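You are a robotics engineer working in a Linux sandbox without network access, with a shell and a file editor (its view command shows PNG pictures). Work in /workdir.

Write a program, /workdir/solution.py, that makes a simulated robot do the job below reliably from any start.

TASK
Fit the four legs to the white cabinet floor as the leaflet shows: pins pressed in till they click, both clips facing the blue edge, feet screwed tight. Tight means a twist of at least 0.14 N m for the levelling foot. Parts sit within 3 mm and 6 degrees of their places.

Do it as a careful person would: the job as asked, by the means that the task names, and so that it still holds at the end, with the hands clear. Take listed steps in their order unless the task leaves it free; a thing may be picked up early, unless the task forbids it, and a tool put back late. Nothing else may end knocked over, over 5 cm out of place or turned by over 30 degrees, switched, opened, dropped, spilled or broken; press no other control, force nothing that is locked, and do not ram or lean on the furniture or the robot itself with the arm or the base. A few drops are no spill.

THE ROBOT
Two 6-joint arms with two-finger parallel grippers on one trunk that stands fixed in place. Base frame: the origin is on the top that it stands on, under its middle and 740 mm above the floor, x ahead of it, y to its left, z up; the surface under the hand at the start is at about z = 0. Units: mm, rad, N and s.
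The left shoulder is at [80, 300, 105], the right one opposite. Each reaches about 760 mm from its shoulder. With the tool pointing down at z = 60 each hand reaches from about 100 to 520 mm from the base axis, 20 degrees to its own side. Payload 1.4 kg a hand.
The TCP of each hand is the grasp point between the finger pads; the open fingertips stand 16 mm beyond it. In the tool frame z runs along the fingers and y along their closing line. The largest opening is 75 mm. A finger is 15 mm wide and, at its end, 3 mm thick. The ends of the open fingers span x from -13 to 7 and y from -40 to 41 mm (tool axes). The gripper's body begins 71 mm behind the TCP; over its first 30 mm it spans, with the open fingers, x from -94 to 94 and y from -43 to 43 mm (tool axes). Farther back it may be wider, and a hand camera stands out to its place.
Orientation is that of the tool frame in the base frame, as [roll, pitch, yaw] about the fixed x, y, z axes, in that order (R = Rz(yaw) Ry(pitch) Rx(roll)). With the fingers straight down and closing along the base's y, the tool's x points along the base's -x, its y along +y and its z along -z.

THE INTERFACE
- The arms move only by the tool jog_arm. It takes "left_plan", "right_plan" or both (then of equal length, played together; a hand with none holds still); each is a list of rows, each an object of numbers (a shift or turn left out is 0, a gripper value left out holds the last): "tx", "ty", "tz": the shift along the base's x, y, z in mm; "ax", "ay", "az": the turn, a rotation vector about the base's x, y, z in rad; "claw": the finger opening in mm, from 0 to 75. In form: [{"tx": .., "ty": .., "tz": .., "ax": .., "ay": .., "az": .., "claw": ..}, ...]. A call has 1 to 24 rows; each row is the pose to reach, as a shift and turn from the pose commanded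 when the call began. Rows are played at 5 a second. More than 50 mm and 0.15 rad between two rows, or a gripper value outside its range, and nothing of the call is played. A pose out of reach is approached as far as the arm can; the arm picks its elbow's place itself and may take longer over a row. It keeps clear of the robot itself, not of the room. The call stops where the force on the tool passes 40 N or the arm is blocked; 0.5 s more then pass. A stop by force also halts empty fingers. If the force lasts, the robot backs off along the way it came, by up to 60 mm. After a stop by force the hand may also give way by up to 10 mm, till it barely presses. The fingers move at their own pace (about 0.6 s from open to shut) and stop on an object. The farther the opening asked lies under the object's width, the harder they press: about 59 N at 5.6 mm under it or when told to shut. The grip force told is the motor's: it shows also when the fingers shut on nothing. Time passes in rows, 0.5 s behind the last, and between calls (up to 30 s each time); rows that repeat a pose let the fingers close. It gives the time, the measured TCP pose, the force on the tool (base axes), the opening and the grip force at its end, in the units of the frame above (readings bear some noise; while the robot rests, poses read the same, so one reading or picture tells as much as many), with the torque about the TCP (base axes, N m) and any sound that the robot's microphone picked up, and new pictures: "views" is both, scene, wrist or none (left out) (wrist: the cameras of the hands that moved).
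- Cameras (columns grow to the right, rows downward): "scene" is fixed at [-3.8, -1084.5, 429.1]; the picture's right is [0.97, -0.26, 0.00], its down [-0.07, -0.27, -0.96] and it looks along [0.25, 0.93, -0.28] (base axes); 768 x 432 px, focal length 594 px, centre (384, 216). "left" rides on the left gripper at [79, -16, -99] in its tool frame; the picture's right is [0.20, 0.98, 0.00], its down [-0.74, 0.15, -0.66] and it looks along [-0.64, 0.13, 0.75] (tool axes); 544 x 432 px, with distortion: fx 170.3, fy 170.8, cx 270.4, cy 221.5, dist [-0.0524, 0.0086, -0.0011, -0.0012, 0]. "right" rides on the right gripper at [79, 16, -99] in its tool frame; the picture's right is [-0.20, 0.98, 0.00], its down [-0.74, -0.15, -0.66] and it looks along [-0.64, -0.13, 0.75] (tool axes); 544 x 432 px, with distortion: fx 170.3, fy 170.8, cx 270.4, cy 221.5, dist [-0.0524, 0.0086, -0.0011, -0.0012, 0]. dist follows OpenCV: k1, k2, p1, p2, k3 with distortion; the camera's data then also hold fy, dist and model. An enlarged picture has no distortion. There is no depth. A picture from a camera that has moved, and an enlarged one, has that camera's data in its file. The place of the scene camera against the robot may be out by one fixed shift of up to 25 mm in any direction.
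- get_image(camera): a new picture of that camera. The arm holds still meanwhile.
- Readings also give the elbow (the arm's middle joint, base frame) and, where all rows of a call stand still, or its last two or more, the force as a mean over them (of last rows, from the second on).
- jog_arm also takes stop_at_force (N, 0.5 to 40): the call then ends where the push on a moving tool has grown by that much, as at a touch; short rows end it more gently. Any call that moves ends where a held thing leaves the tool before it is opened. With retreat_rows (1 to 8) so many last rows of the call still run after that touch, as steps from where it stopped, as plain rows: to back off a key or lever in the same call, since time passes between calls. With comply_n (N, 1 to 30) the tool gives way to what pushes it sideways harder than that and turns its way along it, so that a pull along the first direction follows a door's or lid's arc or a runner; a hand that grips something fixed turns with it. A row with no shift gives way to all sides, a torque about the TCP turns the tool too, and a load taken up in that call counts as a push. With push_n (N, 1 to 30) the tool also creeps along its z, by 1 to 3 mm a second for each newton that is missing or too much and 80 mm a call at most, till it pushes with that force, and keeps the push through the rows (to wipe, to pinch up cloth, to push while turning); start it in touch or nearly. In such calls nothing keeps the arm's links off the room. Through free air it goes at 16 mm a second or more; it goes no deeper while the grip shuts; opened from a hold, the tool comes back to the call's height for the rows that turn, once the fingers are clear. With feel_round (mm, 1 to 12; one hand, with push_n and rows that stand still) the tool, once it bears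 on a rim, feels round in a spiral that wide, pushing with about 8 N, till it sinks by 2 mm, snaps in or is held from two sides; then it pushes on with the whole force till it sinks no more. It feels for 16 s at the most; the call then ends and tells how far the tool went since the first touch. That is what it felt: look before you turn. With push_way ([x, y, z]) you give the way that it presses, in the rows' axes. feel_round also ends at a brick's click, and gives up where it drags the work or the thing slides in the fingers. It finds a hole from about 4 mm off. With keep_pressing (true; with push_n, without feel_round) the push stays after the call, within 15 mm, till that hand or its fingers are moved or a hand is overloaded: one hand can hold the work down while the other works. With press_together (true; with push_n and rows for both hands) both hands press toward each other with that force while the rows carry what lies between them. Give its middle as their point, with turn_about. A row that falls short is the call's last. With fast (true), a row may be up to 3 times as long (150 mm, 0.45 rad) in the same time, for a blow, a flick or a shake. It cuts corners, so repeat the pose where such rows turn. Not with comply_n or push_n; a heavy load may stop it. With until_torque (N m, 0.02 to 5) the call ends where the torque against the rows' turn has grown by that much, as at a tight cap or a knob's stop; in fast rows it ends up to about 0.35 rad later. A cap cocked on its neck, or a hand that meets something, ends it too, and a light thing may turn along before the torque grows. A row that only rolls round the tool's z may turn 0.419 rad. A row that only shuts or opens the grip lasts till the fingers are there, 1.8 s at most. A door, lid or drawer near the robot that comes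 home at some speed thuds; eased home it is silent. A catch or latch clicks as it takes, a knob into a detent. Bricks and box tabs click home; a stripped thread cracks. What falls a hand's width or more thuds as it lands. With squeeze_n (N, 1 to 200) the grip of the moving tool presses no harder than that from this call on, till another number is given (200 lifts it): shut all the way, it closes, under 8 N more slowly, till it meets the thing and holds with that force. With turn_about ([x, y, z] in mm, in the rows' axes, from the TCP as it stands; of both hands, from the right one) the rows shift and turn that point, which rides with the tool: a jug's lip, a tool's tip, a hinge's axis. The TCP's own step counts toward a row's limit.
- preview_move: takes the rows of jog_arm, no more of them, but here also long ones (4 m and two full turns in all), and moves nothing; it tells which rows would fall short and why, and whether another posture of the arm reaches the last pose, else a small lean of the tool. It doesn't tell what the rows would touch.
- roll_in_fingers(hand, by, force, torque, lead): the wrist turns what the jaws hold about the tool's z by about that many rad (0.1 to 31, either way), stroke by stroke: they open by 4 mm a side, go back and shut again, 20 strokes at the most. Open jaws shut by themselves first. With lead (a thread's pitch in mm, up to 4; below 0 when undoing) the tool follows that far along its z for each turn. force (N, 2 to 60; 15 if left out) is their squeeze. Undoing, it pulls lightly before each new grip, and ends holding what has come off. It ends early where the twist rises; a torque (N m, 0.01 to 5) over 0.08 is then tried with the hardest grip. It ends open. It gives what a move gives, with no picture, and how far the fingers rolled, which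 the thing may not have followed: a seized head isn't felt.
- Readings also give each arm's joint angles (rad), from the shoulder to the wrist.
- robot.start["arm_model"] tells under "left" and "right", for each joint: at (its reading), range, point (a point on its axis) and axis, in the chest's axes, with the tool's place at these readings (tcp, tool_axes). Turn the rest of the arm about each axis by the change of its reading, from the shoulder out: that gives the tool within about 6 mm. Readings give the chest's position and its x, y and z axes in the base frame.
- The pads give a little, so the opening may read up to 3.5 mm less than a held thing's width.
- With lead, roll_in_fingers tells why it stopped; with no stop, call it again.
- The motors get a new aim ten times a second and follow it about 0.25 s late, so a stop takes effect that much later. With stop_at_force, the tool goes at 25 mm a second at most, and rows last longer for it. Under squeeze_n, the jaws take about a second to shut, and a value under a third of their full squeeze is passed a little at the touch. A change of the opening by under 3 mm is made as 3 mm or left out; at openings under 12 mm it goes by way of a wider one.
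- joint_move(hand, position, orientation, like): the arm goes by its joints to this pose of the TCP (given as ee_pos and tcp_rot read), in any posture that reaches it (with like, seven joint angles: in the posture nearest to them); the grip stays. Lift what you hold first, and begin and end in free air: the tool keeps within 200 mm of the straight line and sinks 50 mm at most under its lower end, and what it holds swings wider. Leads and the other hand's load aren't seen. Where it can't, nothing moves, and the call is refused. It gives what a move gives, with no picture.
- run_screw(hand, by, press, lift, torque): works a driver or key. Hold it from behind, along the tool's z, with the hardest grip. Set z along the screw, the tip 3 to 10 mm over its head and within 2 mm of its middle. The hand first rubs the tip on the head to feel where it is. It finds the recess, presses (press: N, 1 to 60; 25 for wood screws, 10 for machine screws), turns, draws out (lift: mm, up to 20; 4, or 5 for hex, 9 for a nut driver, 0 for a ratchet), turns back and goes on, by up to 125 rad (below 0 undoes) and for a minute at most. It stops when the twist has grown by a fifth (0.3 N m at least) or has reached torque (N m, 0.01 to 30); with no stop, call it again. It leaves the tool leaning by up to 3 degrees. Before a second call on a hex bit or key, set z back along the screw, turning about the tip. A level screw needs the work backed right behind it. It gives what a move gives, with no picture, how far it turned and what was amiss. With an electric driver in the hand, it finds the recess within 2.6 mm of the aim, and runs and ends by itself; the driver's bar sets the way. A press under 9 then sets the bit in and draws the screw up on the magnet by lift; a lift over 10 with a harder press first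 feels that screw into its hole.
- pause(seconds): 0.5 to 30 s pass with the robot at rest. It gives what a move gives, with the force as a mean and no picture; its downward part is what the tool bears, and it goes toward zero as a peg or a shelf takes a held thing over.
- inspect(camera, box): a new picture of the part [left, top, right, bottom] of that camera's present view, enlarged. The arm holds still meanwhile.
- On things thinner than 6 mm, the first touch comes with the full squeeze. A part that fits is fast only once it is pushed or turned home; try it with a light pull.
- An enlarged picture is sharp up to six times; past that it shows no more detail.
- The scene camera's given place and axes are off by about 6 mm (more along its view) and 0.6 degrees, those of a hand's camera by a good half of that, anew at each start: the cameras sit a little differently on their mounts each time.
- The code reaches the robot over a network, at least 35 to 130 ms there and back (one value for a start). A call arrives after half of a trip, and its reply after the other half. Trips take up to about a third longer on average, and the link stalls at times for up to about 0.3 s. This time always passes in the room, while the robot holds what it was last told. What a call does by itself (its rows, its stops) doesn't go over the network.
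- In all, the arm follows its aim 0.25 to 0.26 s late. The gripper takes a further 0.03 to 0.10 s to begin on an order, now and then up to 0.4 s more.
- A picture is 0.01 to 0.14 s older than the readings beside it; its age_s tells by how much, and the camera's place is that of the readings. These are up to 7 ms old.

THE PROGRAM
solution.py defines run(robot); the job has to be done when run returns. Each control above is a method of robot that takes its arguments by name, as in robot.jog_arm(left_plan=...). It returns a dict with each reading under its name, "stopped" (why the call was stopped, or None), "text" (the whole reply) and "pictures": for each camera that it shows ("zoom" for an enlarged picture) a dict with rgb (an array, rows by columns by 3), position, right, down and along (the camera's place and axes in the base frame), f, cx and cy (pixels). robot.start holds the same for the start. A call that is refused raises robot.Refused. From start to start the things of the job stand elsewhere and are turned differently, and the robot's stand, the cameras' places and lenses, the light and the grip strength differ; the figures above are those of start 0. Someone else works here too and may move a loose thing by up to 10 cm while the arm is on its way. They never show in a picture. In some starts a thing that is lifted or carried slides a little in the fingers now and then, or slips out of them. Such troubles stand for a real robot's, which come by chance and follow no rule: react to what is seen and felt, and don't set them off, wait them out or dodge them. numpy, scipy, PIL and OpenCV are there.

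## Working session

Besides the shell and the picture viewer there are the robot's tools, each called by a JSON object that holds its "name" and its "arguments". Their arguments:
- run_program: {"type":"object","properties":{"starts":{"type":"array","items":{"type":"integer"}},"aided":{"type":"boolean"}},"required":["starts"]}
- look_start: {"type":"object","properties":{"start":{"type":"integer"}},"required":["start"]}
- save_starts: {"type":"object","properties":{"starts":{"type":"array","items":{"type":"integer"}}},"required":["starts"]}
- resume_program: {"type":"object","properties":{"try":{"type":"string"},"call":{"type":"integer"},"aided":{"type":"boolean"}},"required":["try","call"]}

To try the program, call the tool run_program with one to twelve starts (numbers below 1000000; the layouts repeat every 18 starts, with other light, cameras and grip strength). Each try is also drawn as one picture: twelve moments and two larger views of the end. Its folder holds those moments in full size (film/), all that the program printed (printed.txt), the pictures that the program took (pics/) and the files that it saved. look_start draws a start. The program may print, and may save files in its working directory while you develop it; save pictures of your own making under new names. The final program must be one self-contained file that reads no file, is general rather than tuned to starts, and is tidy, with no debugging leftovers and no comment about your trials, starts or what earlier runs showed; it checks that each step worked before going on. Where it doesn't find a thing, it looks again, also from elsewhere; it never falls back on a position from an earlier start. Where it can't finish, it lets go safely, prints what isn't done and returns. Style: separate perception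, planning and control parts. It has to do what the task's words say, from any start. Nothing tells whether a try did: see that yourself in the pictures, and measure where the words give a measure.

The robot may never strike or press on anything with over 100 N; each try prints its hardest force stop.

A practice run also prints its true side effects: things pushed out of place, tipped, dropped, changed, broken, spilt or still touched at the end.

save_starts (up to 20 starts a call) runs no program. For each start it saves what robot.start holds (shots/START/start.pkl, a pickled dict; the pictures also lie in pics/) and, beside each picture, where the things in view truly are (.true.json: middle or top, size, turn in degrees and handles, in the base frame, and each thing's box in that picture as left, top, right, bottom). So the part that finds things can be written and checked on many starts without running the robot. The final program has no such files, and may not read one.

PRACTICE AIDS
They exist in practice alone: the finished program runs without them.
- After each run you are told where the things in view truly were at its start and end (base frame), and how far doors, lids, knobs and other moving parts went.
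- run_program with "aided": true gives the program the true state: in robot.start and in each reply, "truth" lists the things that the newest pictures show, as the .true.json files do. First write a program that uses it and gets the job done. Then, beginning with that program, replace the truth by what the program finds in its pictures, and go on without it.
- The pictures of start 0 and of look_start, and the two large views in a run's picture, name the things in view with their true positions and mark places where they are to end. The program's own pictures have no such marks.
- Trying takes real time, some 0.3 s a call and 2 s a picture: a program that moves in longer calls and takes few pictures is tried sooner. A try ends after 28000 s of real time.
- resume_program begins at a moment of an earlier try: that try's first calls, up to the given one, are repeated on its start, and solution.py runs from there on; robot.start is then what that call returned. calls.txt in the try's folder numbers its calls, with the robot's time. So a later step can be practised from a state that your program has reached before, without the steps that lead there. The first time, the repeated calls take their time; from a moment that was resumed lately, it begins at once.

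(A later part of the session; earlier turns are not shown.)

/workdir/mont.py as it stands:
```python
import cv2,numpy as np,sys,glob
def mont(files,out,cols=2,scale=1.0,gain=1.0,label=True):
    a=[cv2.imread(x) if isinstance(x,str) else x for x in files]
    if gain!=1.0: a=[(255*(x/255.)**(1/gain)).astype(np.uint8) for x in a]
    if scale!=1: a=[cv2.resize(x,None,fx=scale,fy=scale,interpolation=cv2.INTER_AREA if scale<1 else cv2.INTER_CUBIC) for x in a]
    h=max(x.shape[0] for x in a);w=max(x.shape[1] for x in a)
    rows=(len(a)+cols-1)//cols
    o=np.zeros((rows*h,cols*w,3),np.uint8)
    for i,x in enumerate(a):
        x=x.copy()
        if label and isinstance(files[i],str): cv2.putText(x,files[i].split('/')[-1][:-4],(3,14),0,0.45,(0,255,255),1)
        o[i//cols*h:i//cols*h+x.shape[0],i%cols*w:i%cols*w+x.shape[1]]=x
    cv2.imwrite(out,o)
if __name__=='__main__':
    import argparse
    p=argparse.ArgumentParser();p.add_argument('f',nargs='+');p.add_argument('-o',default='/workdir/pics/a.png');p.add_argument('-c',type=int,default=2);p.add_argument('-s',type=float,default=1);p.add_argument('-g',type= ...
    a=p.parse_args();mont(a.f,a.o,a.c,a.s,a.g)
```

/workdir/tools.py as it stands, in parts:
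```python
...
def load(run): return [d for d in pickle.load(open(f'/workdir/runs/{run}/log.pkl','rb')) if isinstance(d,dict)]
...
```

```bash
cd /workdir && cat src/40_scene.py src/50_planning.py; cat tools.py
```

```text
@dataclass(eq=False)
class Part:
    kind: Kind
    frame: np.ndarray

    @property
    def place(self):
        return self.frame[:3, 3]

    @property
    def solid(self):
        return self.frame, self.kind.shape.hulls


class Ground:
    """The table from above: where it was seen bare, and where something stands that isn't known."""

    LOW, CELL, SIZE = np.array([-200.0, -900.0]), 4.0, (250, 450)
    POINTS = lattice(LOW[0] + CELL * np.arange(SIZE[0]), LOW[1] + CELL * np.arange(SIZE[1]), 0)

    def __init__(self, views):
        bare, seen = np.zeros((2, len(self.POINTS)), bool)
        for view in views:
            pixels = view.project(self.POINTS)
            shows = view.shows(pixels, 1) & view.ahead(self.POINTS)
            seen |= shows
            bare |= shows & (view.at(view.colours, pixels) == GREEN)
        self.bare = bare.reshape(self.SIZE)
        strange = cv2.morphologyEx((seen & ~bare).reshape(self.SIZE).astype(np.uint8), cv2.MORPH_OPEN, np.ones((4, 4)))
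        self.depth = self.CELL * (distance_transform_edt(strange) - distance_transform_edt(1 - strange))

    def at(self, layer, points):
        index = np.clip((points[..., :2] - self.LOW) / self.CELL + 0.5, 0, np.subtract(self.SIZE, 1)).astype(int)
        return layer[index[..., 0], index[..., 1]]


class Scene:
    """What is known of the things on the table."""

    TALLEST = 80.0  # of what lies about, apart from leaflets

    def __init__(self, bases):
        self.bases = bases
        self.board = self.leaflet = self.ground = None
        self.loose, self.racks = [], []
        self.fitted = [{} for _ in HOLES]  # for each leg, the height of each kind of part on it

    def on_leg(self, hole, height):
        return self.board @ pose(position=HOLES[hole] + UP * height)

    def leg(self, hole):
        return [Part(kind, self.on_leg(hole, height)) for kind, height in self.fitted[hole].items()]

    def parts(self, but_leg=None):
        return self.loose + [part for hole in range(len(HOLES)) if hole != but_leg for part in self.leg(hole)]

    def open_holes(self, kind):
        return [hole for hole in kind.holes if kind not in self.fitted[hole]]

    def lacking(self, kind):
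        return len(self.open_holes(kind)) - sum(part.kind is kind for part in self.loose)

    def add(self, part):
        self.loose.append(part)
        if part.kind is PIN:
            self.racks.append(part.place * [1, 1, 0])

    def over_board(self, points):
        return (np.abs(carry(inverse(self.board), points)[:, :2]) < BOARD_HALF).all(1)

    def fixtures(self):
        """The known things besides the floor and the parts, as (frame, convex pieces)."""
        plate, rack = box_corners((-38, -102, 0), (38, 102, 15)), np.vstack([ring(RACK_RADIUS, z) for z in (0, RACK_TOP)])
        return ([(self.leaflet, LEAFLET.hulls)] + [(upright([*base, 0]), [plate]) for base in self.bases]
                + [(upright(place), [rack]) for place in self.racks])

    def map_ground(self, views):
        known = self.fixtures() + [(self.board, BOARD.hulls)] + [part.solid for part in self.parts()]
        self.ground = Ground([view.without(known, 6) for view in views])

    def unhidden(self, view, frame, but=None, but_leg=None):
        """The view less the parts that stand nearer to the camera than the frame."""
        def far(place):
            return length(place[:2] - view.camera[:2, 3])

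        return view.without([part.solid for part in self.parts(but_leg)
                             if part is not but and far(part.place) < far(frame[:3, 3])], 2)

    def proposals(self, views, kind):
        """Places where the colours hint at one more part of a kind, as (score, frame), the likeliest first."""
        views = [view.without([part.solid for part in self.parts()], 1.5) for view in views]
        ground = Ground(views)
        points = Ground.POINTS[length(Ground.POINTS[:, None, :2] - self.bases).min(1) < 660]
        on_board = self.over_board(points)
        clear = ground.bare | self.over_board(Ground.POINTS).reshape(Ground.SIZE)
        roomy = ground.at(cv2.blur(clear.astype(np.float32), (27, 27)), points)
        near_something = ground.at(cv2.erode(ground.bare.astype(np.uint8), np.ones((11, 11))), points) == 0
        keep = (roomy > 0.3) & near_something
        for part in self.parts():
            keep &= length(points[:, :2] - part.place[:2]) > 0.9 * (part.kind.shape.radius + kind.shape.radius)
        frames = upright(points[keep] + np.outer(np.where(on_board[keep], BOARD_TOP, kind.rest), UP))
        scores = likeness(views, kind.patches, frames) * np.minimum(1, 0.4 + roomy[keep])
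        found = []
        while len(frames) and scores.max() > 0.4 and len(found) < 8:
            found.append((scores.max(), frames[scores.argmax()]))
            scores[length(frames[:, :2, 3] - found[-1][1][:2, 3]) < 1.5 * kind.shape.radius + 8] = 0
        return found


# ======================================================================================
# Planning
# ======================================================================================

YAWS = np.radians(np.arange(0, 360, 10))
LEANS = np.radians([0, 10, 20, 30, 38])
OPENING = 18.0  # of the fingers beyond a part's width
HOVER = 13.0  # of a held part over the leg while both are looked at
BACK_OFF = 35.0  # of the open hand along the tool, before and after a grip


def backed(hand, far):
    return shifted(hand, -far * hand[..., :3, 2])


def polar_pose(kinematics, azimuth, radius, height, lean, yaw=0.0):
    place = np.r_[kinematics.base + radius * np.array([np.cos(azimuth), np.sin(azimuth)]), height]
    return pose(hand_axes(azimuth + yaw, lean), place)


def lookout(kinematics, azimuth):
    """The joints of a folded arm that looks out over the table, well above all that stands on it."""
    return kinematics.solve(polar_pose(kinematics, azimuth, 190, 200, np.radians(20)))[0]


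def parked(kinematics):
    return lookout(kinematics, np.radians(40) * kinematics.sign)


class Space:
    """The room that one hand has, with its opening and what it holds, among the things of the scene."""

    def __init__(self, scene, kinematics, other, gap, held=None, but=None, but_leg=None):
        self.scene, self.kinematics = scene, kinematics
        self.cloud = hand_cloud(gap, kinematics.sign)
        if held is not None:
            points = carry(held.frame, np.vstack(held.kind.shape.hulls + [np.zeros(3)]))
            self.cloud = np.vstack([self.cloud, np.c_[points, np.zeros(len(points))]])
        posts = [(*part.place[:2], radius, part.place[2] + top) for part in scene.parts(but_leg) if part is not but
                 for radius, top in self._steps(part.kind)]
        posts += [(*place[:2], RACK_RADIUS, RACK_TOP) for place in scene.racks]
        posts += [(*base + (0, side), 45, 15) for base in scene.bases for side in (-70, 0, 70)]
        posts += [(*np.mean(scene.bases, 0) * [0.1, 1], 60, 600), (*other.base, 70, 600)]
        posts += [(*other.true_pose(parked(other))[:2, 3], 105, 600)]
        self.posts = np.array(posts, np.float32)

    @staticmethod
    def _steps(kind):
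        return [(radius, top) for radius, _, top in kind.shape.solids] + ([(36.5, 13)] if kind is CLIP else [])

    def distance(self, points):
        """From points to the nearest thing; all things count as solid down to the table."""
        scene, z = self.scene, points[..., 2]
        if scene.ground is None:
            out = z - scene.TALLEST
        else:
            depth = scene.ground.at(scene.ground.depth, points)
            out = np.minimum(z, np.maximum(-depth, z - np.clip(1.5 * depth, scene.TALLEST, 140)))
        if scene.board is not None:
            local = np.abs(carry(inverse(scene.board), points))
            out = np.minimum(out, np.maximum(local[..., :2].max(-1) - BOARD_HALF - 1, z - BOARD_TOP))
        if scene.leaflet is not None:
            local = carry(inverse(scene.leaflet), points)
            before = local @ unit(np.cross(LEAFLET.SLOPE, [0, 1, 0]))
            out = np.minimum(out, np.max([before, np.abs(local[..., 1]) - LEAFLET.HALF, z - LEAFLET.SLOPE[2]], 0))
        x, y, z = np.moveaxis(points, -1, 0).astype(np.float32)
        for px, py, radius, top in self.posts:
            if x.min() - 90 < px + radius and px - radius < x.max() + 90 and y.min() - 90 < py + radius \
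                    and py - radius < y.max() + 90:
                out = np.minimum(out, np.maximum(np.hypot(x - px, y - py) - radius, z - top))
        return out

    def clearance(self, q):
        """The least gap to things and to the robot's own body, for each row of joint readings."""
        links = self.kinematics.true_links(q)
        joints, hand = self.kinematics.joint_lines(links)[0], links[:, 5] @ self.kinematics.tool
        out = (self.distance(carry(hand, self.cloud[:, :3])) - self.cloud[:, 3]).min(1)
        forearm = np.stack([joints[:, 3], (joints[:, 2] + joints[:, 3]) / 2], 1)
        camera = carry(hand, np.array([[79, -21 * self.kinematics.sign, -128]]))
        bulk = carry(hand, np.array([[0, -35, 10], [0, 35, 10], [-60, -45, -60], [-60, 45, -60], [0, -45, -70],
                                     [0, 45, -70], [-44, 0, -150]]))
        foot, shoulder, elbow = joints[:, None, 0] * [1, 1, 0], joints[:, None, 1], joints[:, None, 2]
        return np.min([out, self.distance(forearm).min(1) - 45, gap_to_segment(camera, shoulder, elbow)[:, 0] - 68,
                       gap_to_segment(bulk, shoulder, elbow).min(1) - 56,
                       gap_to_segment(bulk, foot, foot + 43 * UP).min(1) - 90], 0)

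    def cost(self, stages, wanted, least):
        """For each column of poses to be taken in turn: how awkward it is (infinite if it can't be), and its joints."""
        q, room = self.kinematics.solve(np.array(stages))
        room = np.where(np.ptp(q, axis=0).max(-1) < 1, room.min(0), -1)
        out, able = np.full(len(room), np.inf), room > 0
        if able.any():
            clear = np.min([self.clearance(stage[able]) for stage in q], 0)
            out[able] = np.where(clear < least, np.inf, 6 * np.maximum(0, 1 - clear / wanted) ** 2
                                 + np.maximum(0, 1 - room[able] / 0.15) ** 2 + 0.05 * np.abs(q[0, able, 5]))
        return out, q

    def travel(self, a, b):
        """Roughly how far the hand goes between joint readings."""
        return length((a - b) * [330, 330, 280, 190, 190, 100])

    def route(self, start, goal):
        """Joint readings to pass from start to goal, with as much room as can be had; None if there is no way."""
        nodes = np.vstack([start, goal, self._raised(start), self._raised(goal), self._aloft(start, goal)])
        clear = self.clearance(nodes)
        span = self.travel(nodes[:, None], nodes) + 25
        worst = {}
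        for margin in (20, 12, 6):
            def short(q):
                allowed = [clear[i] - 1.5 + 0.25 * np.maximum(0, self.travel(q, nodes[i]) - 50) for i in (0, 1)]
                return (np.minimum(margin, np.min(allowed, 0)) - self.clearance(q)).max()

            usable = np.array([i < 2 or short(nodes[i:i + 1]) <= 0 for i in range(len(nodes))])
            graph = span * np.outer(usable, usable)
            for _ in range(150):
                before = dijkstra(graph, indices=1, return_predecessors=True)[1]
                if before[0] < 0:
                    break
                way = [0]
                while way[-1] != 1:
                    way.append(before[way[-1]])
                for a, b in zip(way, way[1:]):
                    if (a, b, margin) not in worst:
                        worst[a, b, margin] = short(np.linspace(nodes[a], nodes[b], int(span[a, b] / 8)))
                    if worst[a, b, margin] > 0:
                        graph[a, b] = graph[b, a] = 0
                        break
                else:
                    return nodes[way]
        return None

    def _raised(self, q):
        hand = self.kinematics.true_pose(q)
        poses = [backed(hand, far) for far in (25, 50, 90, 130)]
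        for rise, lean in itertools.product((25, 50, 80, 115), (0, 0.3)):
            poses.append(shifted(hand, UP * rise) @ pose(turn([0, -lean, 0])))
        joints, room = self.kinematics.solve(np.array(poses))
        return joints[(room > 0) & (np.abs(joints - q).max(1) < 1.2)]

    def _aloft(self, start, goal):
        poses = [polar_pose(self.kinematics, q[0], radius, height, 0.4, yaw) for q in (start, (start + goal) / 2, goal)
                 for radius, height in ((220, 200), (330, 170)) for yaw in (0.0, self._yaw(q))]
        joints, room = self.kinematics.solve(np.array(poses))
        return joints[room > 0]

    def _yaw(self, q):
        return wrapped(yaw_of(self.kinematics.true_pose(q) @ pose(TOOL_DOWN)) - q[0])

    def rows(self, way, pace):
        """A route cut into rows, which are shorter where things are near; the hand halts at the corners."""
        rows = []
        for a, b in zip(way, way[1:]):
            fine = np.linspace(a, b, int(self.travel(a, b) / 8) + 2)
            steps = self.travel(fine[0], fine[1]) / np.clip(1.2 * self.clearance(fine), 10, pace)
            spent = np.r_[0, np.cumsum(steps[1:])] + 1e-9 * np.arange(len(fine))
            marks = np.linspace(0, spent[-1], int(np.ceil(spent[-1])) + 1)[1:]
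            rows += list(a + np.interp(marks, spent, np.linspace(0, 1, len(fine)))[:, None] * (b - a)) + [b]
        return np.array(rows[:-1])


def viewpoint(space, point, height, near, yaws=YAWS[::2]):
    """The joints, near the given ones, that point the tool at a place from the given height."""
    grid = lattice(yaws, LEANS, (height, height + 25))
    hands = backed(pose(hand_axes(grid[:, 0], grid[:, 1]), point), ((grid[:, 2] - point[2]) / np.cos(grid[:, 1]))[:, None])
    cost, q = space.cost([hands], 30, 10)
    cost += 2 * grid[:, 1] + (grid[:, 2] - height) / 50 + space.travel(q[0], near) / 200
    return q[0, cost.argmin()] if np.isfinite(cost.min()) else None


@dataclass(eq=False)
class Grasp:
    """A way to hold a kind of part. A clip's plate is then turned by quarters from the camera's side."""
    kind: Kind
    lean: float
    quarters: int = 0

    @property
    def width(self):
        return self.kind.width + (CLIP_FACE - CLIP.width / 2) * (self.quarters % 2)

    @property
    def gap(self):
        return self.width + OPENING

    @property
    def grip(self):
        """The part's pose in the tool frame."""
        axes = hand_axes(self.quarters * np.pi / 2, self.lean)
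        lowest = 8 * np.cos(self.lean) + 7 * np.sin(self.lean)
        middle = [(self.kind.width - self.width) / 2, 0, max(self.kind.hold, lowest + 3.5)]
        return inverse(pose(axes, middle - axes @ PAD))


def grasps(kind):
    return [Grasp(kind, lean, quarters) for lean in LEANS for quarters in range(4 if kind is CLIP else 1)]


def hand_poses(kind, grip, frame):
    """The hand's poses that put a held part upright at a frame: any turn will do for round parts."""
    return upright(frame[:3, 3], yaw_of(frame) + (np.zeros(1) if kind is CLIP else YAWS)) @ inverse(grip)


def plan_pick(space, grasp, frame):
    """The least awkward pose of the hand at a standing part, as (cost, pose)."""
    hands = hand_poses(grasp.kind, grasp.grip, frame)
    cost = space.cost([hands, backed(hands, BACK_OFF / 2), backed(hands, BACK_OFF), shifted(hands, 20 * UP)], 14, 2.5)[0]
    return cost.min(), hands[cost.argmin()]


def hover_pose(kind, grip, hand):
    """From the hand with the part home, the pose above it in which the camera sees the mouth past the part."""
    top = kind.host.seat + kind.host.shape.height if kind.host else BOARD_TOP
    hand = shifted(hand, UP * (top + HOVER - (hand @ grip)[..., 2, 3].mean()))
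    eye = carry(hand, np.array([[79.0, 0, -99]]))[..., 0, :] - (hand @ grip)[..., :3, 3]
    aside, above = length(eye[..., :2]), eye[..., 2] + HOVER
    solids = [(CLIP_FACE, 0, 0)] if kind is CLIP else kind.shape.solids
    shadow = np.min([(aside * (low + HOVER) - radius * above) / np.maximum(above - low - HOVER, 1)
                     for radius, low, _ in solids], 0)
    return shifted(hand, -unit(eye * [1, 1, 0]) * np.maximum(0, 8 - shadow)[..., None])


def plan_fit(space, kind, grip, hole):
    """The least awkward pose of the hand with the part home on a leg, as (cost, pose)."""
    hands = hand_poses(kind, grip, space.scene.on_leg(hole, THREAD_START if kind is FOOT else kind.seat))
    hover = hover_pose(kind, grip, hands)
    above = pose(hands[:, :3, :3], np.c_[hands[:, :2, 3], hover[:, 2, 3] + 6])
    cost = space.cost([hands, above, hover, backed(hands, BACK_OFF)], 14, 3)[0]
    return cost.min(), hands[cost.argmin()]


def plan_strokes(space, hole):
    """How to turn a foot: (cost, grip, first yaw, angle of a clockwise stroke)."""
    best = (np.inf, None, 0.0, 0.0)
    step, place = YAWS[1], space.scene.on_leg(hole, FOOT.seat)
    for grasp in grasps(FOOT):
        hands = hand_poses(FOOT, grasp.grip, upright(place[:3, 3]))
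        cost, q = space.cost([hands, shifted(hands, UP * 11), backed(shifted(hands, UP * 11), 22)], 10, 6)
        joined = np.isfinite(cost) & np.isfinite(np.roll(cost, 1)) & (np.abs(q[0] - np.roll(q[0], 1, 0)).max(1) < 0.5)
        for first in range(len(YAWS)):
            count = np.argmin(np.r_[joined[first - np.arange(18)], False])
            if count >= 4:
                total = 12 / count + 4 * grasp.lean + cost[first - np.arange(count + 1)].mean()
                best = min(best, (total, grasp.grip, YAWS[first], count * step), key=lambda plan: plan[0])
    return best
import pickle,sys,time,glob,json
exec(compile(''.join(open(f).read() for f in sorted(glob.glob('/workdir/src/[1-9]*.py'))),'/workdir/all.py','exec'));open('/workdir/all.py','w').write(''.join(open(f).read() for f in sorted(glob.glob('/workdir/src/[1-9]*.py'))))
from mont import mont
np.set_printoptions(precision=2,suppress=True,linewidth=190,legacy='1.25')
NM={'socket':'leg socket','pin':'locking pin','tube':'leg tube','clip':'toe kick clip','foot':'levelling foot'}
def draw(view,items,label='',gain=1.6,up=1):
    im=(255*(view.image/255)**(1/gain)).astype(np.uint8)[...,::-1].copy()
    im[view.hidden>0]=im[view.hidden>0]*[1,.85,.85]
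    im=cv2.resize(im,None,fx=up,fy=up,interpolation=cv2.INTER_CUBIC)
    for shape,frame,col in items:
        for u in view.outline(shape,frame)[1]: cv2.circle(im,tuple(int(round(v*16)) for v in (u+.5)*up-.5),14,col,-1,cv2.LINE_AA,4)
    cv2.putText(im,label,(3,20),0,.6,(0,255,255),2);return im
def load(run): return [d for d in pickle.load(open(f'/workdir/runs/{run}/log.pkl','rb')) if isinstance(d,dict)]
def start_of(n): return pickle.load(open(f'/workdir/shots/{n%18}/start.pkl','rb'))
```

```bash
cd /workdir && cat old/x_core.py; echo ------; cat exp_head.py; echo ------; cat exp_leg.py; echo -----; cat exp.py
```

```text
import pickle,time,sys
np.set_printoptions(precision=2,suppress=True,linewidth=170)
LOG=[];OUT=open('out.txt','w')
def say(*a): print(*a,file=OUT,flush=True)
def save(): pickle.dump(LOG,open('log.pkl','wb'))
class XHand:
    def __init__(s,robot,side):
        s.robot=robot;s.side=side;s.kin=Kinematics(robot.start,side);s.update(robot.start);s.obs=[];s.fix=np.eye(4)
    def update(s,r):
        s.r=r;g=lambda k:r[s.side+'_'+k]
        s.reading=pose(Rotation.from_euler('xyz',g('tcp_rot')).as_matrix(),g('ee_pos'))
        s.q=np.array(g('joint angles'))[Kinematics.JOINTS];s.gap=g('finger_gap');s.force=np.array(g('contact_force'));s.torque=np.array(g('wrist_torque'));s.grip=g('finger_force')
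        return r
    @property
    def pose(s): return s.fix@s.kin.true_pose(s.q,s.reading)
    def rows(s,targets):
        q,ok=s.kin.solve(inverse(s.fix)@np.array([s.pose]+list(targets)))
        if not ok[1:].all(): say('unreachable',np.array(targets)[-1][:3,3])
        T=s.kin.read_pose(q);d=difference(T[1:],T[0]);d[:,3:]/=LEVER
        return d
    def play(s,d,claw=None,**kw):
        rows=[dict(zip(('tx','ty','tz','ax','ay','az'),map(float,x))) for x in d]
        if claw is not None:
            for x in rows: x['claw']=float(claw)
        return s.update(s.robot.jog_arm(**{s.side+'_plan':rows},**kw))
    def line(s,T,step=30,hold=0,**kw):
        A=s.pose;d=difference(T,A);n=max(1,int(np.ceil(max(np.linalg.norm(d[:3])/step,np.linalg.norm(d[3:])/LEVER/.13))))
        return s.play(s.rows([nudged(A,d*k/n) for k in list(range(1,n+1))+[n]*hold]),**kw)
    def arc(s,T,**kw):
        q=s.kin.solve(inverse(s.fix)@T)[0][0]
        P=s.fix@s.kin.true_pose(s.q+np.linspace(0,1,41)[:,None]*(q-s.q));d=difference(P[1:],P[:-1])
        n=int(np.ceil(max(np.linalg.norm(d[:,:3],axis=1).max()*40/40,np.linalg.norm(d[:,3:],axis=1).max()*40/LEVER/.13,1)))
        P=s.fix@s.kin.true_pose(s.q+np.linspace(0,1,n+1)[1:,None]*(q-s.q))
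        for i in range(0,n,22): r=s.play(s.rows(P[i:i+22]),**kw)
        return r
    def settle(s,T,tol=.5,n=4):
        for i in range(n):
            e=difference(s.pose,T)
            if np.linalg.norm(e[:3])<tol and np.linalg.norm(e[3:])<1.5: break
            s.line(T)
        say('  settle',i,difference(s.pose,T))
    def cam(s): return s.pose@s.kin.mount
    def wide(s,tag='wide'):
        p=s.robot.get_image(camera=s.side);s.truth=p.get('truth');p=p['pictures'][s.side];s.rec(tag,p);return p
    def zoom(s,P,half,tag='zoom'):
        c=Cam(s.robot.start['pictures'][s.side]);T=s.cam();u,v=c.proj(P,T[:3,:3],T[:3,3]);h=max(36,half*170/np.linalg.norm(P-T[:3,3]))
        r=s.robot.inspect(camera=s.side,box=[int(u-h*1.25),int(v-h),int(u+h*1.25),int(v+h)]);s.truth=r.get('truth');s.rec(tag,r['pictures']['zoom']);return View(r['pictures']['zoom'],s.cam()).hide(s.pose,hand_hulls(s.gap),.3)
    def scene(s,P,half,tag='scene'):
        c=s.robot.start['pictures']['scene'];d=P-c['position']
        u=c['cx']+c['f']*(d@c['right'])/(d@c['along']);v=c['cy']+c['f']*(d@c['down'])/(d@c['along']);h=max(36,half*c['f']/(d@c['along']))
        r=s.robot.inspect(camera='scene',box=[int(max(0,u-h*16/9)),int(max(0,v-h)),int(min(768,u+h*16/9)),int(min(432,v+h))]);s.truth=r.get('truth');s.rec(tag,r['pictures']['zoom'])
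    def rec(s,tag,p): LOG.append(dict(tag=tag,pic=p,cam=s.cam(),pose=s.pose,gap=s.gap,side=s.side,truth=s.truth,errors=s.kin.errors,q=s.q,reading=s.reading))
    def board(s,B,add=True):
        p=s.wide();T=s.cam();R,t,o=fit_board(Cam(p),B[:3,:3],B[:3,3],[135,124.25,135,85,85,10.15],T[:3,:3],T[:3,3],Ls=(25,15,8,4,2.5,2.5) if len(s.obs)<2 else (6,4,2.5,2.5))
        M=pose(R,t);good=o['sd'].max()<1 and o['rms']<.2
        say('  board',good,difference(M,T),o['sd'].max().round(2),o['rms'].round(2),len(o['ii']),o['nall'])
        LOG[-1]['meas']=M if good else None
        if good and add:
            s.obs.append((s.q,s.reading,M));k=s.kin
            def res(x):
                k.set_errors(x);Q=np.array([o[0] for o in s.obs])
                return np.r_[difference(k.true_pose(Q,np.array([o[1] for o in s.obs]))@k.mount,np.array([o[2] for o in s.obs])).ravel()/.4,(x-k.EXPECTED)/k.SPREAD]
            k.set_errors(gauss_newton(res,k.errors,3))
        return M
    def st(s,tag=''):
        r=s.r;extra={k:v for k,v in r.items() if not k.startswith(('stops so','left_','right_','chest','text','truth','pictures','time_s','left j','right j')) and v is not None}
        say(tag,'t',r['time_s'],'p',s.pose[:3,3],'tilt',np.degrees(turn_vector(s.pose[:3,:3]@TOOL_DOWN)),'F',s.force,'T',s.torque,'gap',s.gap,s.grip,extra)
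def things(tr,name): return [x for x in tr if x['name']==name]
def near(tr,name,p):
    c=things(tr,name);x=min(c,key=lambda x:np.linalg.norm(np.array(x['centre'][:2])-p[:2])) if c else None
    return x and (x['centre'],x['tilt'],x['yaw'],x['foot_top_z'])
def HT(p,yaw,lean=0): return pose(hand_axes(np.radians(yaw),np.radians(lean)),p)
def board_truth(tr):
    b=things(tr,'cabinet floor')[0];B=upright([*b['centre'][:2],0],np.radians(b['yaw']+90));return shifted(B,B[:3,0])
def calibrate(H,B):
    b=B[:3,3];base=np.r_[H.kin.base,0];sg=H.kin.sign
    H.line(shifted(H.pose,[0,0,40]))
    for dx,dy,z,yaw,lean in ((-30,40,130,0,0),(-40,30,100,70,0),(-40,30,100,-70,0),(0,0,110,0,20),(-60,100,80,0,-10)):
        p=b+[dx,dy*sg,z];az=np.degrees(np.arctan2(*(p-base)[1::-1]));H.arc(HT(p,az+yaw,lean));H.board(B)

NM={'socket':'leg socket','pin':'locking pin','tube':'leg tube','clip':'toe kick clip','foot':'levelling foot'}
E6=np.eye(6)
def note(shape,f,tag,ref=None):
    LOG[-1].setdefault('fits',[]).append((shape,f.frame));say('   fit',tag,f.frame[:3,3],np.degrees(turn_vector(f.frame[:3,:3])),'sup %.2f n %d'%(f.support,f.count),'' if ref is None else difference(f.frame,ref))
def tru(H,k,p):
    say('   truth',k,near(H.truth,NM[k],p),'board',things(H.truth,'cabinet floor')[0]['centre'],things(H.truth,'cabinet floor')[0]['yaw'])
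def pick(H,k,P,z,yaw,w,lean=0,zs=120):
    p=P[:3,3]*[1,1,0];S=SHAPES[k]
    H.arc(HT(p+[0,0,zs],yaw,lean),claw=min(75,w+20));H.line(HT(p+[0,0,max(z,S.height+P[2,3])+25],yaw,lean));v=H.zoom(P[:3,3]+[0,0,S.height/2],max(S.height*.7,38),k+'_table')
    f=locate(S,v,P,spread([5,5,1],.5,10 if k=='clip' else .01),list(E6[:2]*7)+([E6[5]*20] if k=='clip' else []));note(k,f,'table',P);assert f.support>.4;P=f.frame
    T=HT([P[0,3],P[1,3],z],yaw,lean);H.line(T);H.settle(T,.8,3);G=inverse(H.pose)@P
    H.play(np.zeros((1,6)),claw=0);H.st('grip');H.line(shifted(T,[0,0,30]));H.st('lift');say('   G',G[:3,3]);return G
def measure(H,k,G,tk,TG,tag):
    S=SHAPES[k];P=H.pose@G;a=P[:3,3]+[0,0,S.height];b=TG[:3,3]+[0,0,18 if tk=='hole' else 80 if tk=='tube' else 11]
    v=H.zoom((a+b)/2,np.linalg.norm(a-b)*.3+32,tag);R=H.pose[:3,:3]
    f=locate(S,v,P,spread([2,1.5,1.5],[1,2],3 if k=='clip' else .01,R),[np.r_[R[:,i]*3,0,0,0] for i in range(3)]);note(k,f,'held',P);G=inverse(H.pose)@f.frame;say('   G',G[:3,3])
    v.hide(f.frame,S.hulls,1);TS=Hole() if tk=='hole' else SHAPES[tk]
    g=locate(TS,v,TG,spread([4,4,1.5],.5),E6[:2]*5);note(tk,g,'target',TG);assert g.support>.4 and f.support>.4
    return G,g.frame
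def goal(H,G,TG,z,yaw=None):
    P=H.pose@G;return upright(TG[:3,3]+[0,0,z],yaw_of(P) if yaw is None else yaw)@inverse(G)
def push(H,n,rows=3,**kw):
    H.play(np.zeros((rows,6)),push_n=n,push_way=[0,0,-1],**kw);H.st(' push%d'%n)
def release(H,w):
    H.play(np.zeros((1,6)),claw=min(75,w));H.st('open')
def relax(H):
    H.play(np.zeros((5,6)),comply_n=1);H.st('relax')
def keep(**kw): pickle.dump(kw,open('state.pkl','wb'))
------
def resume(robot):
    st=pickle.load(open('/workdir/runs/011_start10/state.pkl','rb'));s0=pickle.load(open('/workdir/shots/10/start.pkl','rb'));st.update(pickle.load(open('/workdir/runs/014_start10/state.pkl','rb')))
    robot.start=s0;H=XHand(robot,'left');H.kin.set_errors(st['errors']);H.update(robot.pause(seconds=.5));return H,st
def watch(H,h,tag=''):
    tr=H.robot.inspect(camera='scene',box=[0,0,768,432])['truth']
    def g(k):
        x=min(things(tr,NM[k]),key=lambda x:np.linalg.norm(np.array(x['centre'][:2])-h[:2]));return f"{k} {x['yaw']:.0f}"+(f" z{x['foot_top_z']} c{x['centre'][2]} t{x['tilt']}" if k in('foot','tube') else '')
    say(tag,'yaw %.0f'%np.degrees(yaw_of(H.pose@pose(TOOL_DOWN))),'p',H.pose[:3,3],'F',H.force,'Tz',H.torque[2],*[g(k) for k in ('foot','tube','socket','clip')],'board',things(tr,'cabinet floor')[0]['yaw'],H.r.get('heard') or '',H.r['stopped'] or '')
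def twist(H,axis,deg,dz=0,**kw):
    n=int(np.ceil(abs(deg)/7));A=H.pose;c=pose(position=axis)
    return H.play(H.rows([shifted(c@upright([0,0,0],np.radians(deg*k/n))@inverse(c)@A,[0,0,dz*k/n]) for k in range(1,n+1)]),**kw)
------
def run(robot):
    H=XHand(robot,'left');tr=robot.start['truth'];B=board_truth(tr);calibrate(H,B)
    keep(errors=H.kin.errors,B=B,tr=tr)
    try:
        HO=B@pose(position=HOLES[1]);h=HO[:3,3];yaw=20
        def P(k,i):
            t=things(tr,NM[k])[i];F=upright([*t['centre'][:2],t['foot_top_z'][0]],np.radians(t['yaw']+90));return shifted(F,F[:3,0]*3) if k=='clip' else F
        def fit(k,G,tk,TG,zc,forces,y=yaw,ky=None,beyond=0):
            H.line(shifted(H.pose,[0,0,135-H.pose[2,3]]))
            H.arc(HT([h[0],h[1],max(135,zc+TG[2,3]+G[2,3]+12)],y));T=goal(H,G,TG,zc+14,ky);H.line(shifted(T,-beyond*T[:3,0]));G,TG=measure(H,k,G,tk,TG,k+'_hover')
            if beyond: H.line(goal(H,G,TG,zc+10,ky))
            T=goal(H,G,TG,zc+3,ky);H.line(T);H.settle(T,.4,4);H.st('near')
            for n in forces:
                push(H,n);say('     part at',(H.pose@G)[:3,3]-TG[:3,3])
            H.zoom(H.pose[:3,3]-[0,0,20],50,k+'_in');tru(H,k,h)
            return G,TG
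        def leave(k,w,z):
            release(H,w);H.line(shifted(H.pose,[0,0,z-H.pose[2,3]]));H.st('up');H.zoom(h+[0,0,55],60,k+'_set');tru(H,k,h)
        G=pick(H,'socket',P('socket',2),35,60,43);fit('socket',G,'hole',HO,18,(6,12),beyond=28);relax(H);leave('socket',56,80)
        SO=shifted(HO,[0,0,7])
        G=pick(H,'pin',P('pin',0),50,-10,16);fit('pin',G,'socket',SO,16,(5,10,15,20,25,30));push(H,1,5);leave('pin',21,90)
        G=pick(H,'tube',P('tube',0),66,yaw,32);fit('tube',G,'socket',SO,46,(5,10,15,20,25,30));relax(H);leave('tube',45,135)
    finally: save()
-----
def polar(H,az,r,z,yaw,lean): a=np.radians(az);return HT([*(H.kin.base+r*np.array([np.cos(a),np.sin(a)])),z],az+yaw,lean)
def run(robot):
    tr=robot.start['truth'];B=board_truth(tr);keep(B=B,tr=tr)
    try:
      for side in ('left','right') if B[1,3]<100 else ('left',):
        H=XHand(robot,side);sg=H.kin.sign;az0=np.degrees(H.q[0])
        H.line(shifted(H.pose,[0,0,15]));H.arc(polar(H,az0,300,170,0,15))
        for az in (90,45,0,-45) if side=='left' else (0,45):
            H.arc(polar(H,az,190,200,0,20));H.st(f'survey {az}');H.wide('survey')
        b=B[:3,3];base=np.r_[H.kin.base,0]
        for dx,dy,z,yaw,lean in ((-30,40,140,0,10),(-40,30,120,70,0),(-40,30,120,-70,0),(0,0,130,0,25),(-60,100,125,0,-5)):
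            p=b+[dx,dy*sg,z];az=np.degrees(np.arctan2(*(p-base)[1::-1]));T=HT(p,az+yaw,lean)
            while not H.kin.solve(T)[1][0] and lean<40: lean+=5;T=HT(p,az+yaw,lean)
            H.arc(T);H.st('cal');H.wide('cal')
        H.arc(polar(H,50*sg,230,200,0,20))
      if B[1,3]>290:
        H.arc(polar(H,0,260,160,0,15));rng=np.random.default_rng(0);D=[]
        while len(D)<400:
            a=(rng.uniform(-20,20),rng.uniform(70,200),rng.uniform(15,220),rng.uniform(-115,115),rng.uniform(-15,45));T=polar(H,*a)
            q,ok=H.kin.solve(T)
            if not ok[0]: continue
            d=H.rows([T])[0];r=robot.preview_move(left_plan=[dict(zip(('tx','ty','tz','ax','ay','az'),map(float,d)))]);D.append((a,q[0],r['text']))
        pickle.dump(D,open('prev.pkl','wb'))
    finally: save()
```

View /workdir/start0/pics/000_scene.png

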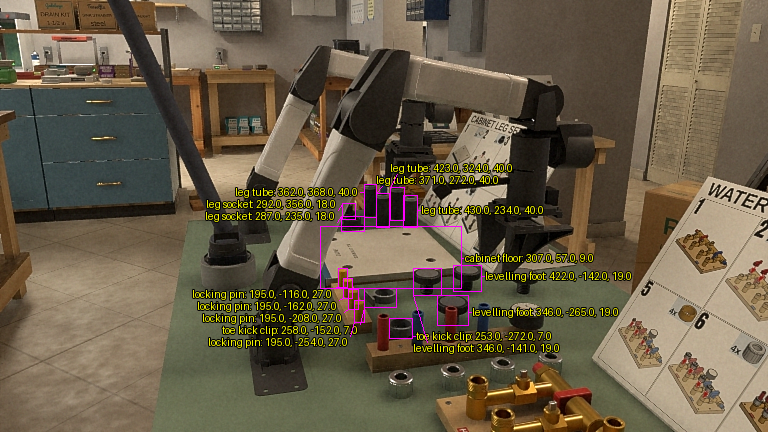

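```bash
cd /workdir && cat t6.py t7.py t8.py; ls runs; ls runs/020_start17; cat mont.py; python -c "
import pickle
s=pickle.load(open('shots/0/start.pkl','rb'));print(s.keys())
import json
t=json.load(open('shots/0/pics/000_scene.true.json'))
for x in t['things']: print(x)
"
```

```text
from tools import *
def views(run,side):
    s0=pickle.load(open(f"shots/{int(run.split('start')[1])%18}/start.pkl",'rb'));k=Kinematics(s0,side);V=[]
    for d in load(run):
        if d['side']==side:
            v=View(d['pic'],None);v.q=d['q'];v.reading=d['reading'];v.tag=d['tag'];repose(k,v);v.hide(v.hand,hand_hulls(d['gap']),1);v.colours=colour_classes(v.image);V.append(v)
    return k,V
def repose(k,v): v.hand=k.true_pose(v.q,v.reading);v.camera=v.hand@k.mount
PAL=np.zeros((256,3),np.uint8)
for c,b in ((GREEN,(0,160,0)),(WHITE,(255,255,255)),(GREY,(140,140,140)),(DARK,(0,0,0)),(BLUE,(255,0,0)),(YELLOW,(0,255,255)),(OTHER,(60,60,200))): PAL[c]=b
if __name__=='__main__':
  ims=[];out={}
  for run in ('020_start16','020_start17','020_start12'):
    st=pickle.load(open(f'runs/{run}/state.pkl','rb'));B=None
    for side in ('left','right'):
        k,V=views(run,side);S=[];known=B is not None
        for v in V:
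            t=time.time();repose(k,v);f=find_board(v,B if S else None)
            if f:
                S.append(sighting(v,f));B,m=calibrate(k,S,B if B is not None else f.frame,known)
            print(run,side,v.tag,'%.1fs'%(time.time()-t),f and ('sup %.2f n %d'%(f.support,f.count),f.doubt.max().round(2),difference(f.frame,B),difference(B,st['B']),m.round(1)))
        for v in V: repose(k,v)
        out[run,side]=(k.errors,B)
        if side=='left': ims+=[PAL[v.colours]*(1-.5*v.hidden[...,None]) for v in V[1:4]]+[draw(V[5],[(BOARD,B,(0,0,255))])]
  pickle.dump(out,open('cal2.pkl','wb'));mont([i.astype(np.uint8) for i in ims],'pics/a.png',4,.8)
from t6 import *
CAL=pickle.load(open('cal2.pkl','rb'))
def allviews(run):
    V=[]
    for side in ('left','right'):
        if (run,side) in CAL and len(views(run,side)[1]):
            k,W=views(run,side);k.set_errors(CAL[run,side][0]);B=CAL[run,side][1]
            for v in W: repose(k,v)
            V+=W
    return V,B
class Leaf:
    def __init__(s,w=205,h=260,lean=29):
        up=np.array([np.sin(np.radians(lean)),0,np.cos(np.radians(lean))]);t=np.linspace(.03,.97,50)[:,None];y=np.array([0,1.,0])
        s.p=np.vstack([y*w*(2*t-1),y*w+up*h*t,-y*w+up*h*t,y*w*(2*t-1)+up*h]);s.t=np.repeat([y,up,up,y],50,0)
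    def contours(s,eye): return s.p,s.t,0*s.p
if __name__=='__main__':
  ims=[];ims2=[]
  for run,lx,ly in (('020_start16',490,-5),('020_start17',440,245),('020_start12',490,195)):
    V,B=allviews(run);xs=np.arange(-100,750,2.);ys=np.arange(-400,820,2.);P=lattice(xs,ys,0);green=np.zeros(len(P));seen=np.zeros(len(P))
    for v in V:
        u=v.project(P);sh=v.shows(u,1)&((P-v.camera[:3,3])@v.camera[:3,2]>0.3*np.linalg.norm(P-v.camera[:3,3],axis=1));seen+=sh;green+=sh&(v.at(v.colours,u)==GREEN)
    im=np.zeros((len(P),3),np.uint8);im[seen>0]=(90,90,160);im[green>0]=(0,120,0);im[green>1]=(0,180,0);im=im.reshape(len(xs),len(ys),3).copy()
    for x in range(-100,750,100): im[(x+100)//2,::4]=255
    for y in range(-400,820,100): im[::4,(y+400)//2]=255
    ims.append(im[::-1,::-1].copy())
    d=difference(B,pickle.load(open(f'runs/{run}/state.pkl','rb'))['B']);L=upright([lx+d[0],ly+d[1],0],d[5]/LEVER)
    best=[]
    f=Fit(Leaf(),V,L,spread([15,15,1],[.3,3],3),reaches=(10,6,4,3,2));print(run,d,difference(f.frame,L),f.support,f.count)
    for w in (200,203,206,209,212):
        print(w,[int(Fit(Leaf(w,h),V,f.frame,spread([15,15,1],[.3,3],3),reaches=(3,2,2)).count) for h in (250,255,260,265,270,275)])
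    ims2.append(draw(V[2 if run!='020_start17' else 3],[(Leaf(),f.frame,(0,0,255))]))
  mont(ims+ims2,'pics/a.png',3,1)
from t7 import *
import json
NM={'socket':'leg socket','pin':'locking pin','tube':'leg tube','clip':'toe kick clip','foot':'levelling foot'}
ims=[]
for run in ('020_start16','020_start17','020_start12'):
    V,B=allviews(run);t=time.time();L=find_leaflet(V,B);print(run,'leaflet',L[:3,3],np.degrees(turn_vector(L[:3,:3])),'%.1fs'%(time.time()-t))
    ims+=[draw(V[i],[(LEAFLET,L,(0,0,255))]) for i in (2,7)]
    st=pickle.load(open(f'runs/{run}/state.pkl','rb'));M=B@inverse(st['B']);TR={}
    for d in load(run):
        for x in d['truth']: TR[x['name'],tuple(x['centre'])]=x
    for kind in PATCHES:
        t=time.time();G=table_grid((0,-330),(640,780),5,height=5 if kind=='pin' else 0);tp=carry(M,np.array([k[1] for k in TR if k[0]==NM[kind]]))
        print(' ',kind,len(tp),end=': ')
        for F,sc in proposals(V,kind,G,7):
            fs=[Fit(SHAPES[kind],V,F@upright([0,0,0],y),spread([4,4,.5],.1,15 if kind=='clip' else .01),reaches=(3,2,1.5)) for y in (np.arange(12)*np.pi/6 if kind=='clip' else [0])];f=max(fs,key=lambda f:f.count)
            print('%.2f/%.2f/%.2f d%.0f>%.1f'%(sc,likeness(V,PATCHES[kind],f.frame[None])[0],f.support,*[np.linalg.norm(tp[:,:2]-a[:2,3],axis=1).min() for a in (F,f.frame)]),end=' | ')
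        print('%.1fs'%(time.time()-t))
mont(ims,'pics/a.png',3,.9)
002_start2
003_start12
004_start13
005_start12
006_start13
006_start16
006_start5
006_start9
007_start13
008_start10
009_start10
010_start10
011_start10
012_start10
012_start28
013_start10
014_start10
015_start10
016_start10
017_start10
018_start10
019_start10
020_start12
020_start16
020_start17
calls.txt
film
film.png
log.pkl
out.txt
pics
prev.pkl
printed.txt
solution.py
state.pkl
import cv2,numpy as np,sys,glob
def mont(files,out,cols=2,scale=1.0,gain=1.0,label=True):
    a=[cv2.imread(x) if isinstance(x,str) else x for x in files]
    if gain!=1.0: a=[(255*(x/255.)**(1/gain)).astype(np.uint8) for x in a]
    if scale!=1: a=[cv2.resize(x,None,fx=scale,fy=scale,interpolation=cv2.INTER_AREA if scale<1 else cv2.INTER_CUBIC) for x in a]
    h=max(x.shape[0] for x in a);w=max(x.shape[1] for x in a)
    rows=(len(a)+cols-1)//cols
    o=np.zeros((rows*h,cols*w,3),np.uint8)
    for i,x in enumerate(a):
        x=x.copy()
        if label and isinstance(files[i],str): cv2.putText(x,files[i].split('/')[-1][:-4],(3,14),0,0.45,(0,255,255),1)
        o[i//cols*h:i//cols*h+x.shape[0],i%cols*w:i%cols*w+x.shape[1]]=x
    cv2.imwrite(out,o)
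if __name__=='__main__':
    import argparse
    p=argparse.ArgumentParser();p.add_argument('f',nargs='+');p.add_argument('-o',default='/workdir/pics/a.png');p.add_argument('-c',type=int,default=2);p.add_argument('-s',type=float,default=1);p.add_argument('-g',type=float,default=1)
    a=p.parse_args();mont(a.f,a.o,a.c,a.s,a.g)
dict_keys(['stopped', 'text', 'time_s', 'left_ee_pos', 'left_tcp_rot', 'left_contact_force', 'left_wrist_torque', 'left_finger_gap', 'left_finger_force', 'left_joint angles', 'left_elbow', 'right_ee_pos', 'right_tcp_rot', 'right_contact_force', 'right_wrist_torque', 'right_finger_gap', 'right_finger_force', 'right_joint angles', 'right_elbow', 'chest position', 'chest axes', 'pictures', 'arm_model'])
{'name': 'cabinet floor', 'centre': [307.0, 57.0, 9.0], 'size': [270.0, 272.0, 18.0], 'yaw': -90.0, 'tilt': 0, 'foot_top_z': [0.0, 18.0], 'box': [320, 226, 461, 288]}
{'name': 'leg tube', 'centre': [371.0, 272.0, 40.0], 'size': [31.0, 31.0, 80.0], 'yaw': -110.0, 'tilt': 0, 'foot_top_z': [0.0, 80.0], 'box': [376, 193, 389, 227]}
{'name': 'toe kick clip', 'centre': [258.0, -152.0, 7.0], 'size': [42.0, 50.0, 14.0], 'yaw': -82.0, 'tilt': 0, 'foot_top_z': [0.0, 14.0], 'box': [364, 288, 396, 307]}
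{'name': 'leg tube', 'centre': [362.0, 368.0, 40.0], 'size': [31.0, 31.0, 80.0], 'yaw': -80.0, 'tilt': 0, 'foot_top_z': [0.0, 80.0], 'box': [364, 184, 376, 217]}
{'name': 'toe kick clip', 'centre': [253.0, -272.0, 7.0], 'size': [42.0, 50.0, 14.0], 'yaw': -98.0, 'tilt': 0, 'foot_top_z': [0.0, 14.0], 'box': [389, 318, 412, 338]}
{'name': 'leg socket', 'centre': [287.0, 235.0, 18.0], 'size': [52.0, 52.0, 35.0], 'yaw': -92.0, 'tilt': 0, 'foot_top_z': [0.0, 35.0], 'box': [341, 216, 364, 231]}
{'name': 'leg tube', 'centre': [430.0, 234.0, 40.0], 'size': [31.0, 31.0, 80.0], 'yaw': -117.0, 'tilt': 0, 'foot_top_z': [0.0, 80.0], 'box': [403, 195, 417, 227]}
{'name': 'leg socket', 'centre': [292.0, 356.0, 18.0], 'size': [52.0, 52.0, 35.0], 'yaw': -94.0, 'tilt': 0, 'foot_top_z': [0.0, 35.0], 'box': [342, 203, 355, 219]}
{'name': 'leg tube', 'centre': [423.0, 324.0, 40.0], 'size': [31.0, 31.0, 80.0], 'yaw': -96.0, 'tilt': 0, 'foot_top_z': [0.0, 80.0], 'box': [390, 187, 404, 220]}
{'name': 'locking pin', 'centre': [195.0, -116.0, 27.0], 'size': [16.0, 16.0, 44.0], 'yaw': -90.0, 'tilt': 0, 'foot_top_z': [5.0, 49.0], 'box': [338, 268, 347, 287]}
{'name': 'levelling foot', 'centre': [346.0, -141.0, 19.0], 'size': [50.0, 49.0, 38.0], 'yaw': -110.0, 'tilt': 0, 'foot_top_z': [0.0, 39.0], 'box': [413, 268, 441, 295]}
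{'name': 'locking pin', 'centre': [195.0, -162.0, 27.0], 'size': [16.0, 16.0, 44.0], 'yaw': -90.0, 'tilt': 0, 'foot_top_z': [5.0, 49.0], 'box': [343, 278, 352, 298]}
{'name': 'levelling foot', 'centre': [346.0, -265.0, 19.0], 'size': [50.0, 49.0, 38.0], 'yaw': -90.0, 'tilt': 0, 'foot_top_z': [0.0, 39.0], 'box': [437, 295, 468, 325]}
{'name': 'locking pin', 'centre': [195.0, -208.0, 27.0], 'size': [16.0, 16.0, 44.0], 'yaw': -90.0, 'tilt': 0, 'foot_top_z': [5.0, 49.0], 'box': [348, 289, 358, 309]}
{'name': 'levelling foot', 'centre': [422.0, -142.0, 19.0], 'size': [50.0, 49.0, 38.0], 'yaw': -90.0, 'tilt': 0, 'foot_top_z': [0.0, 39.0], 'box': [453, 265, 481, 291]}
{'name': 'locking pin', 'centre': [195.0, -254.0, 27.0], 'size': [16.0, 16.0, 44.0], 'yaw': -90.0, 'tilt': 0, 'foot_top_z': [5.0, 49.0], 'box': [354, 300, 364, 322]}
```

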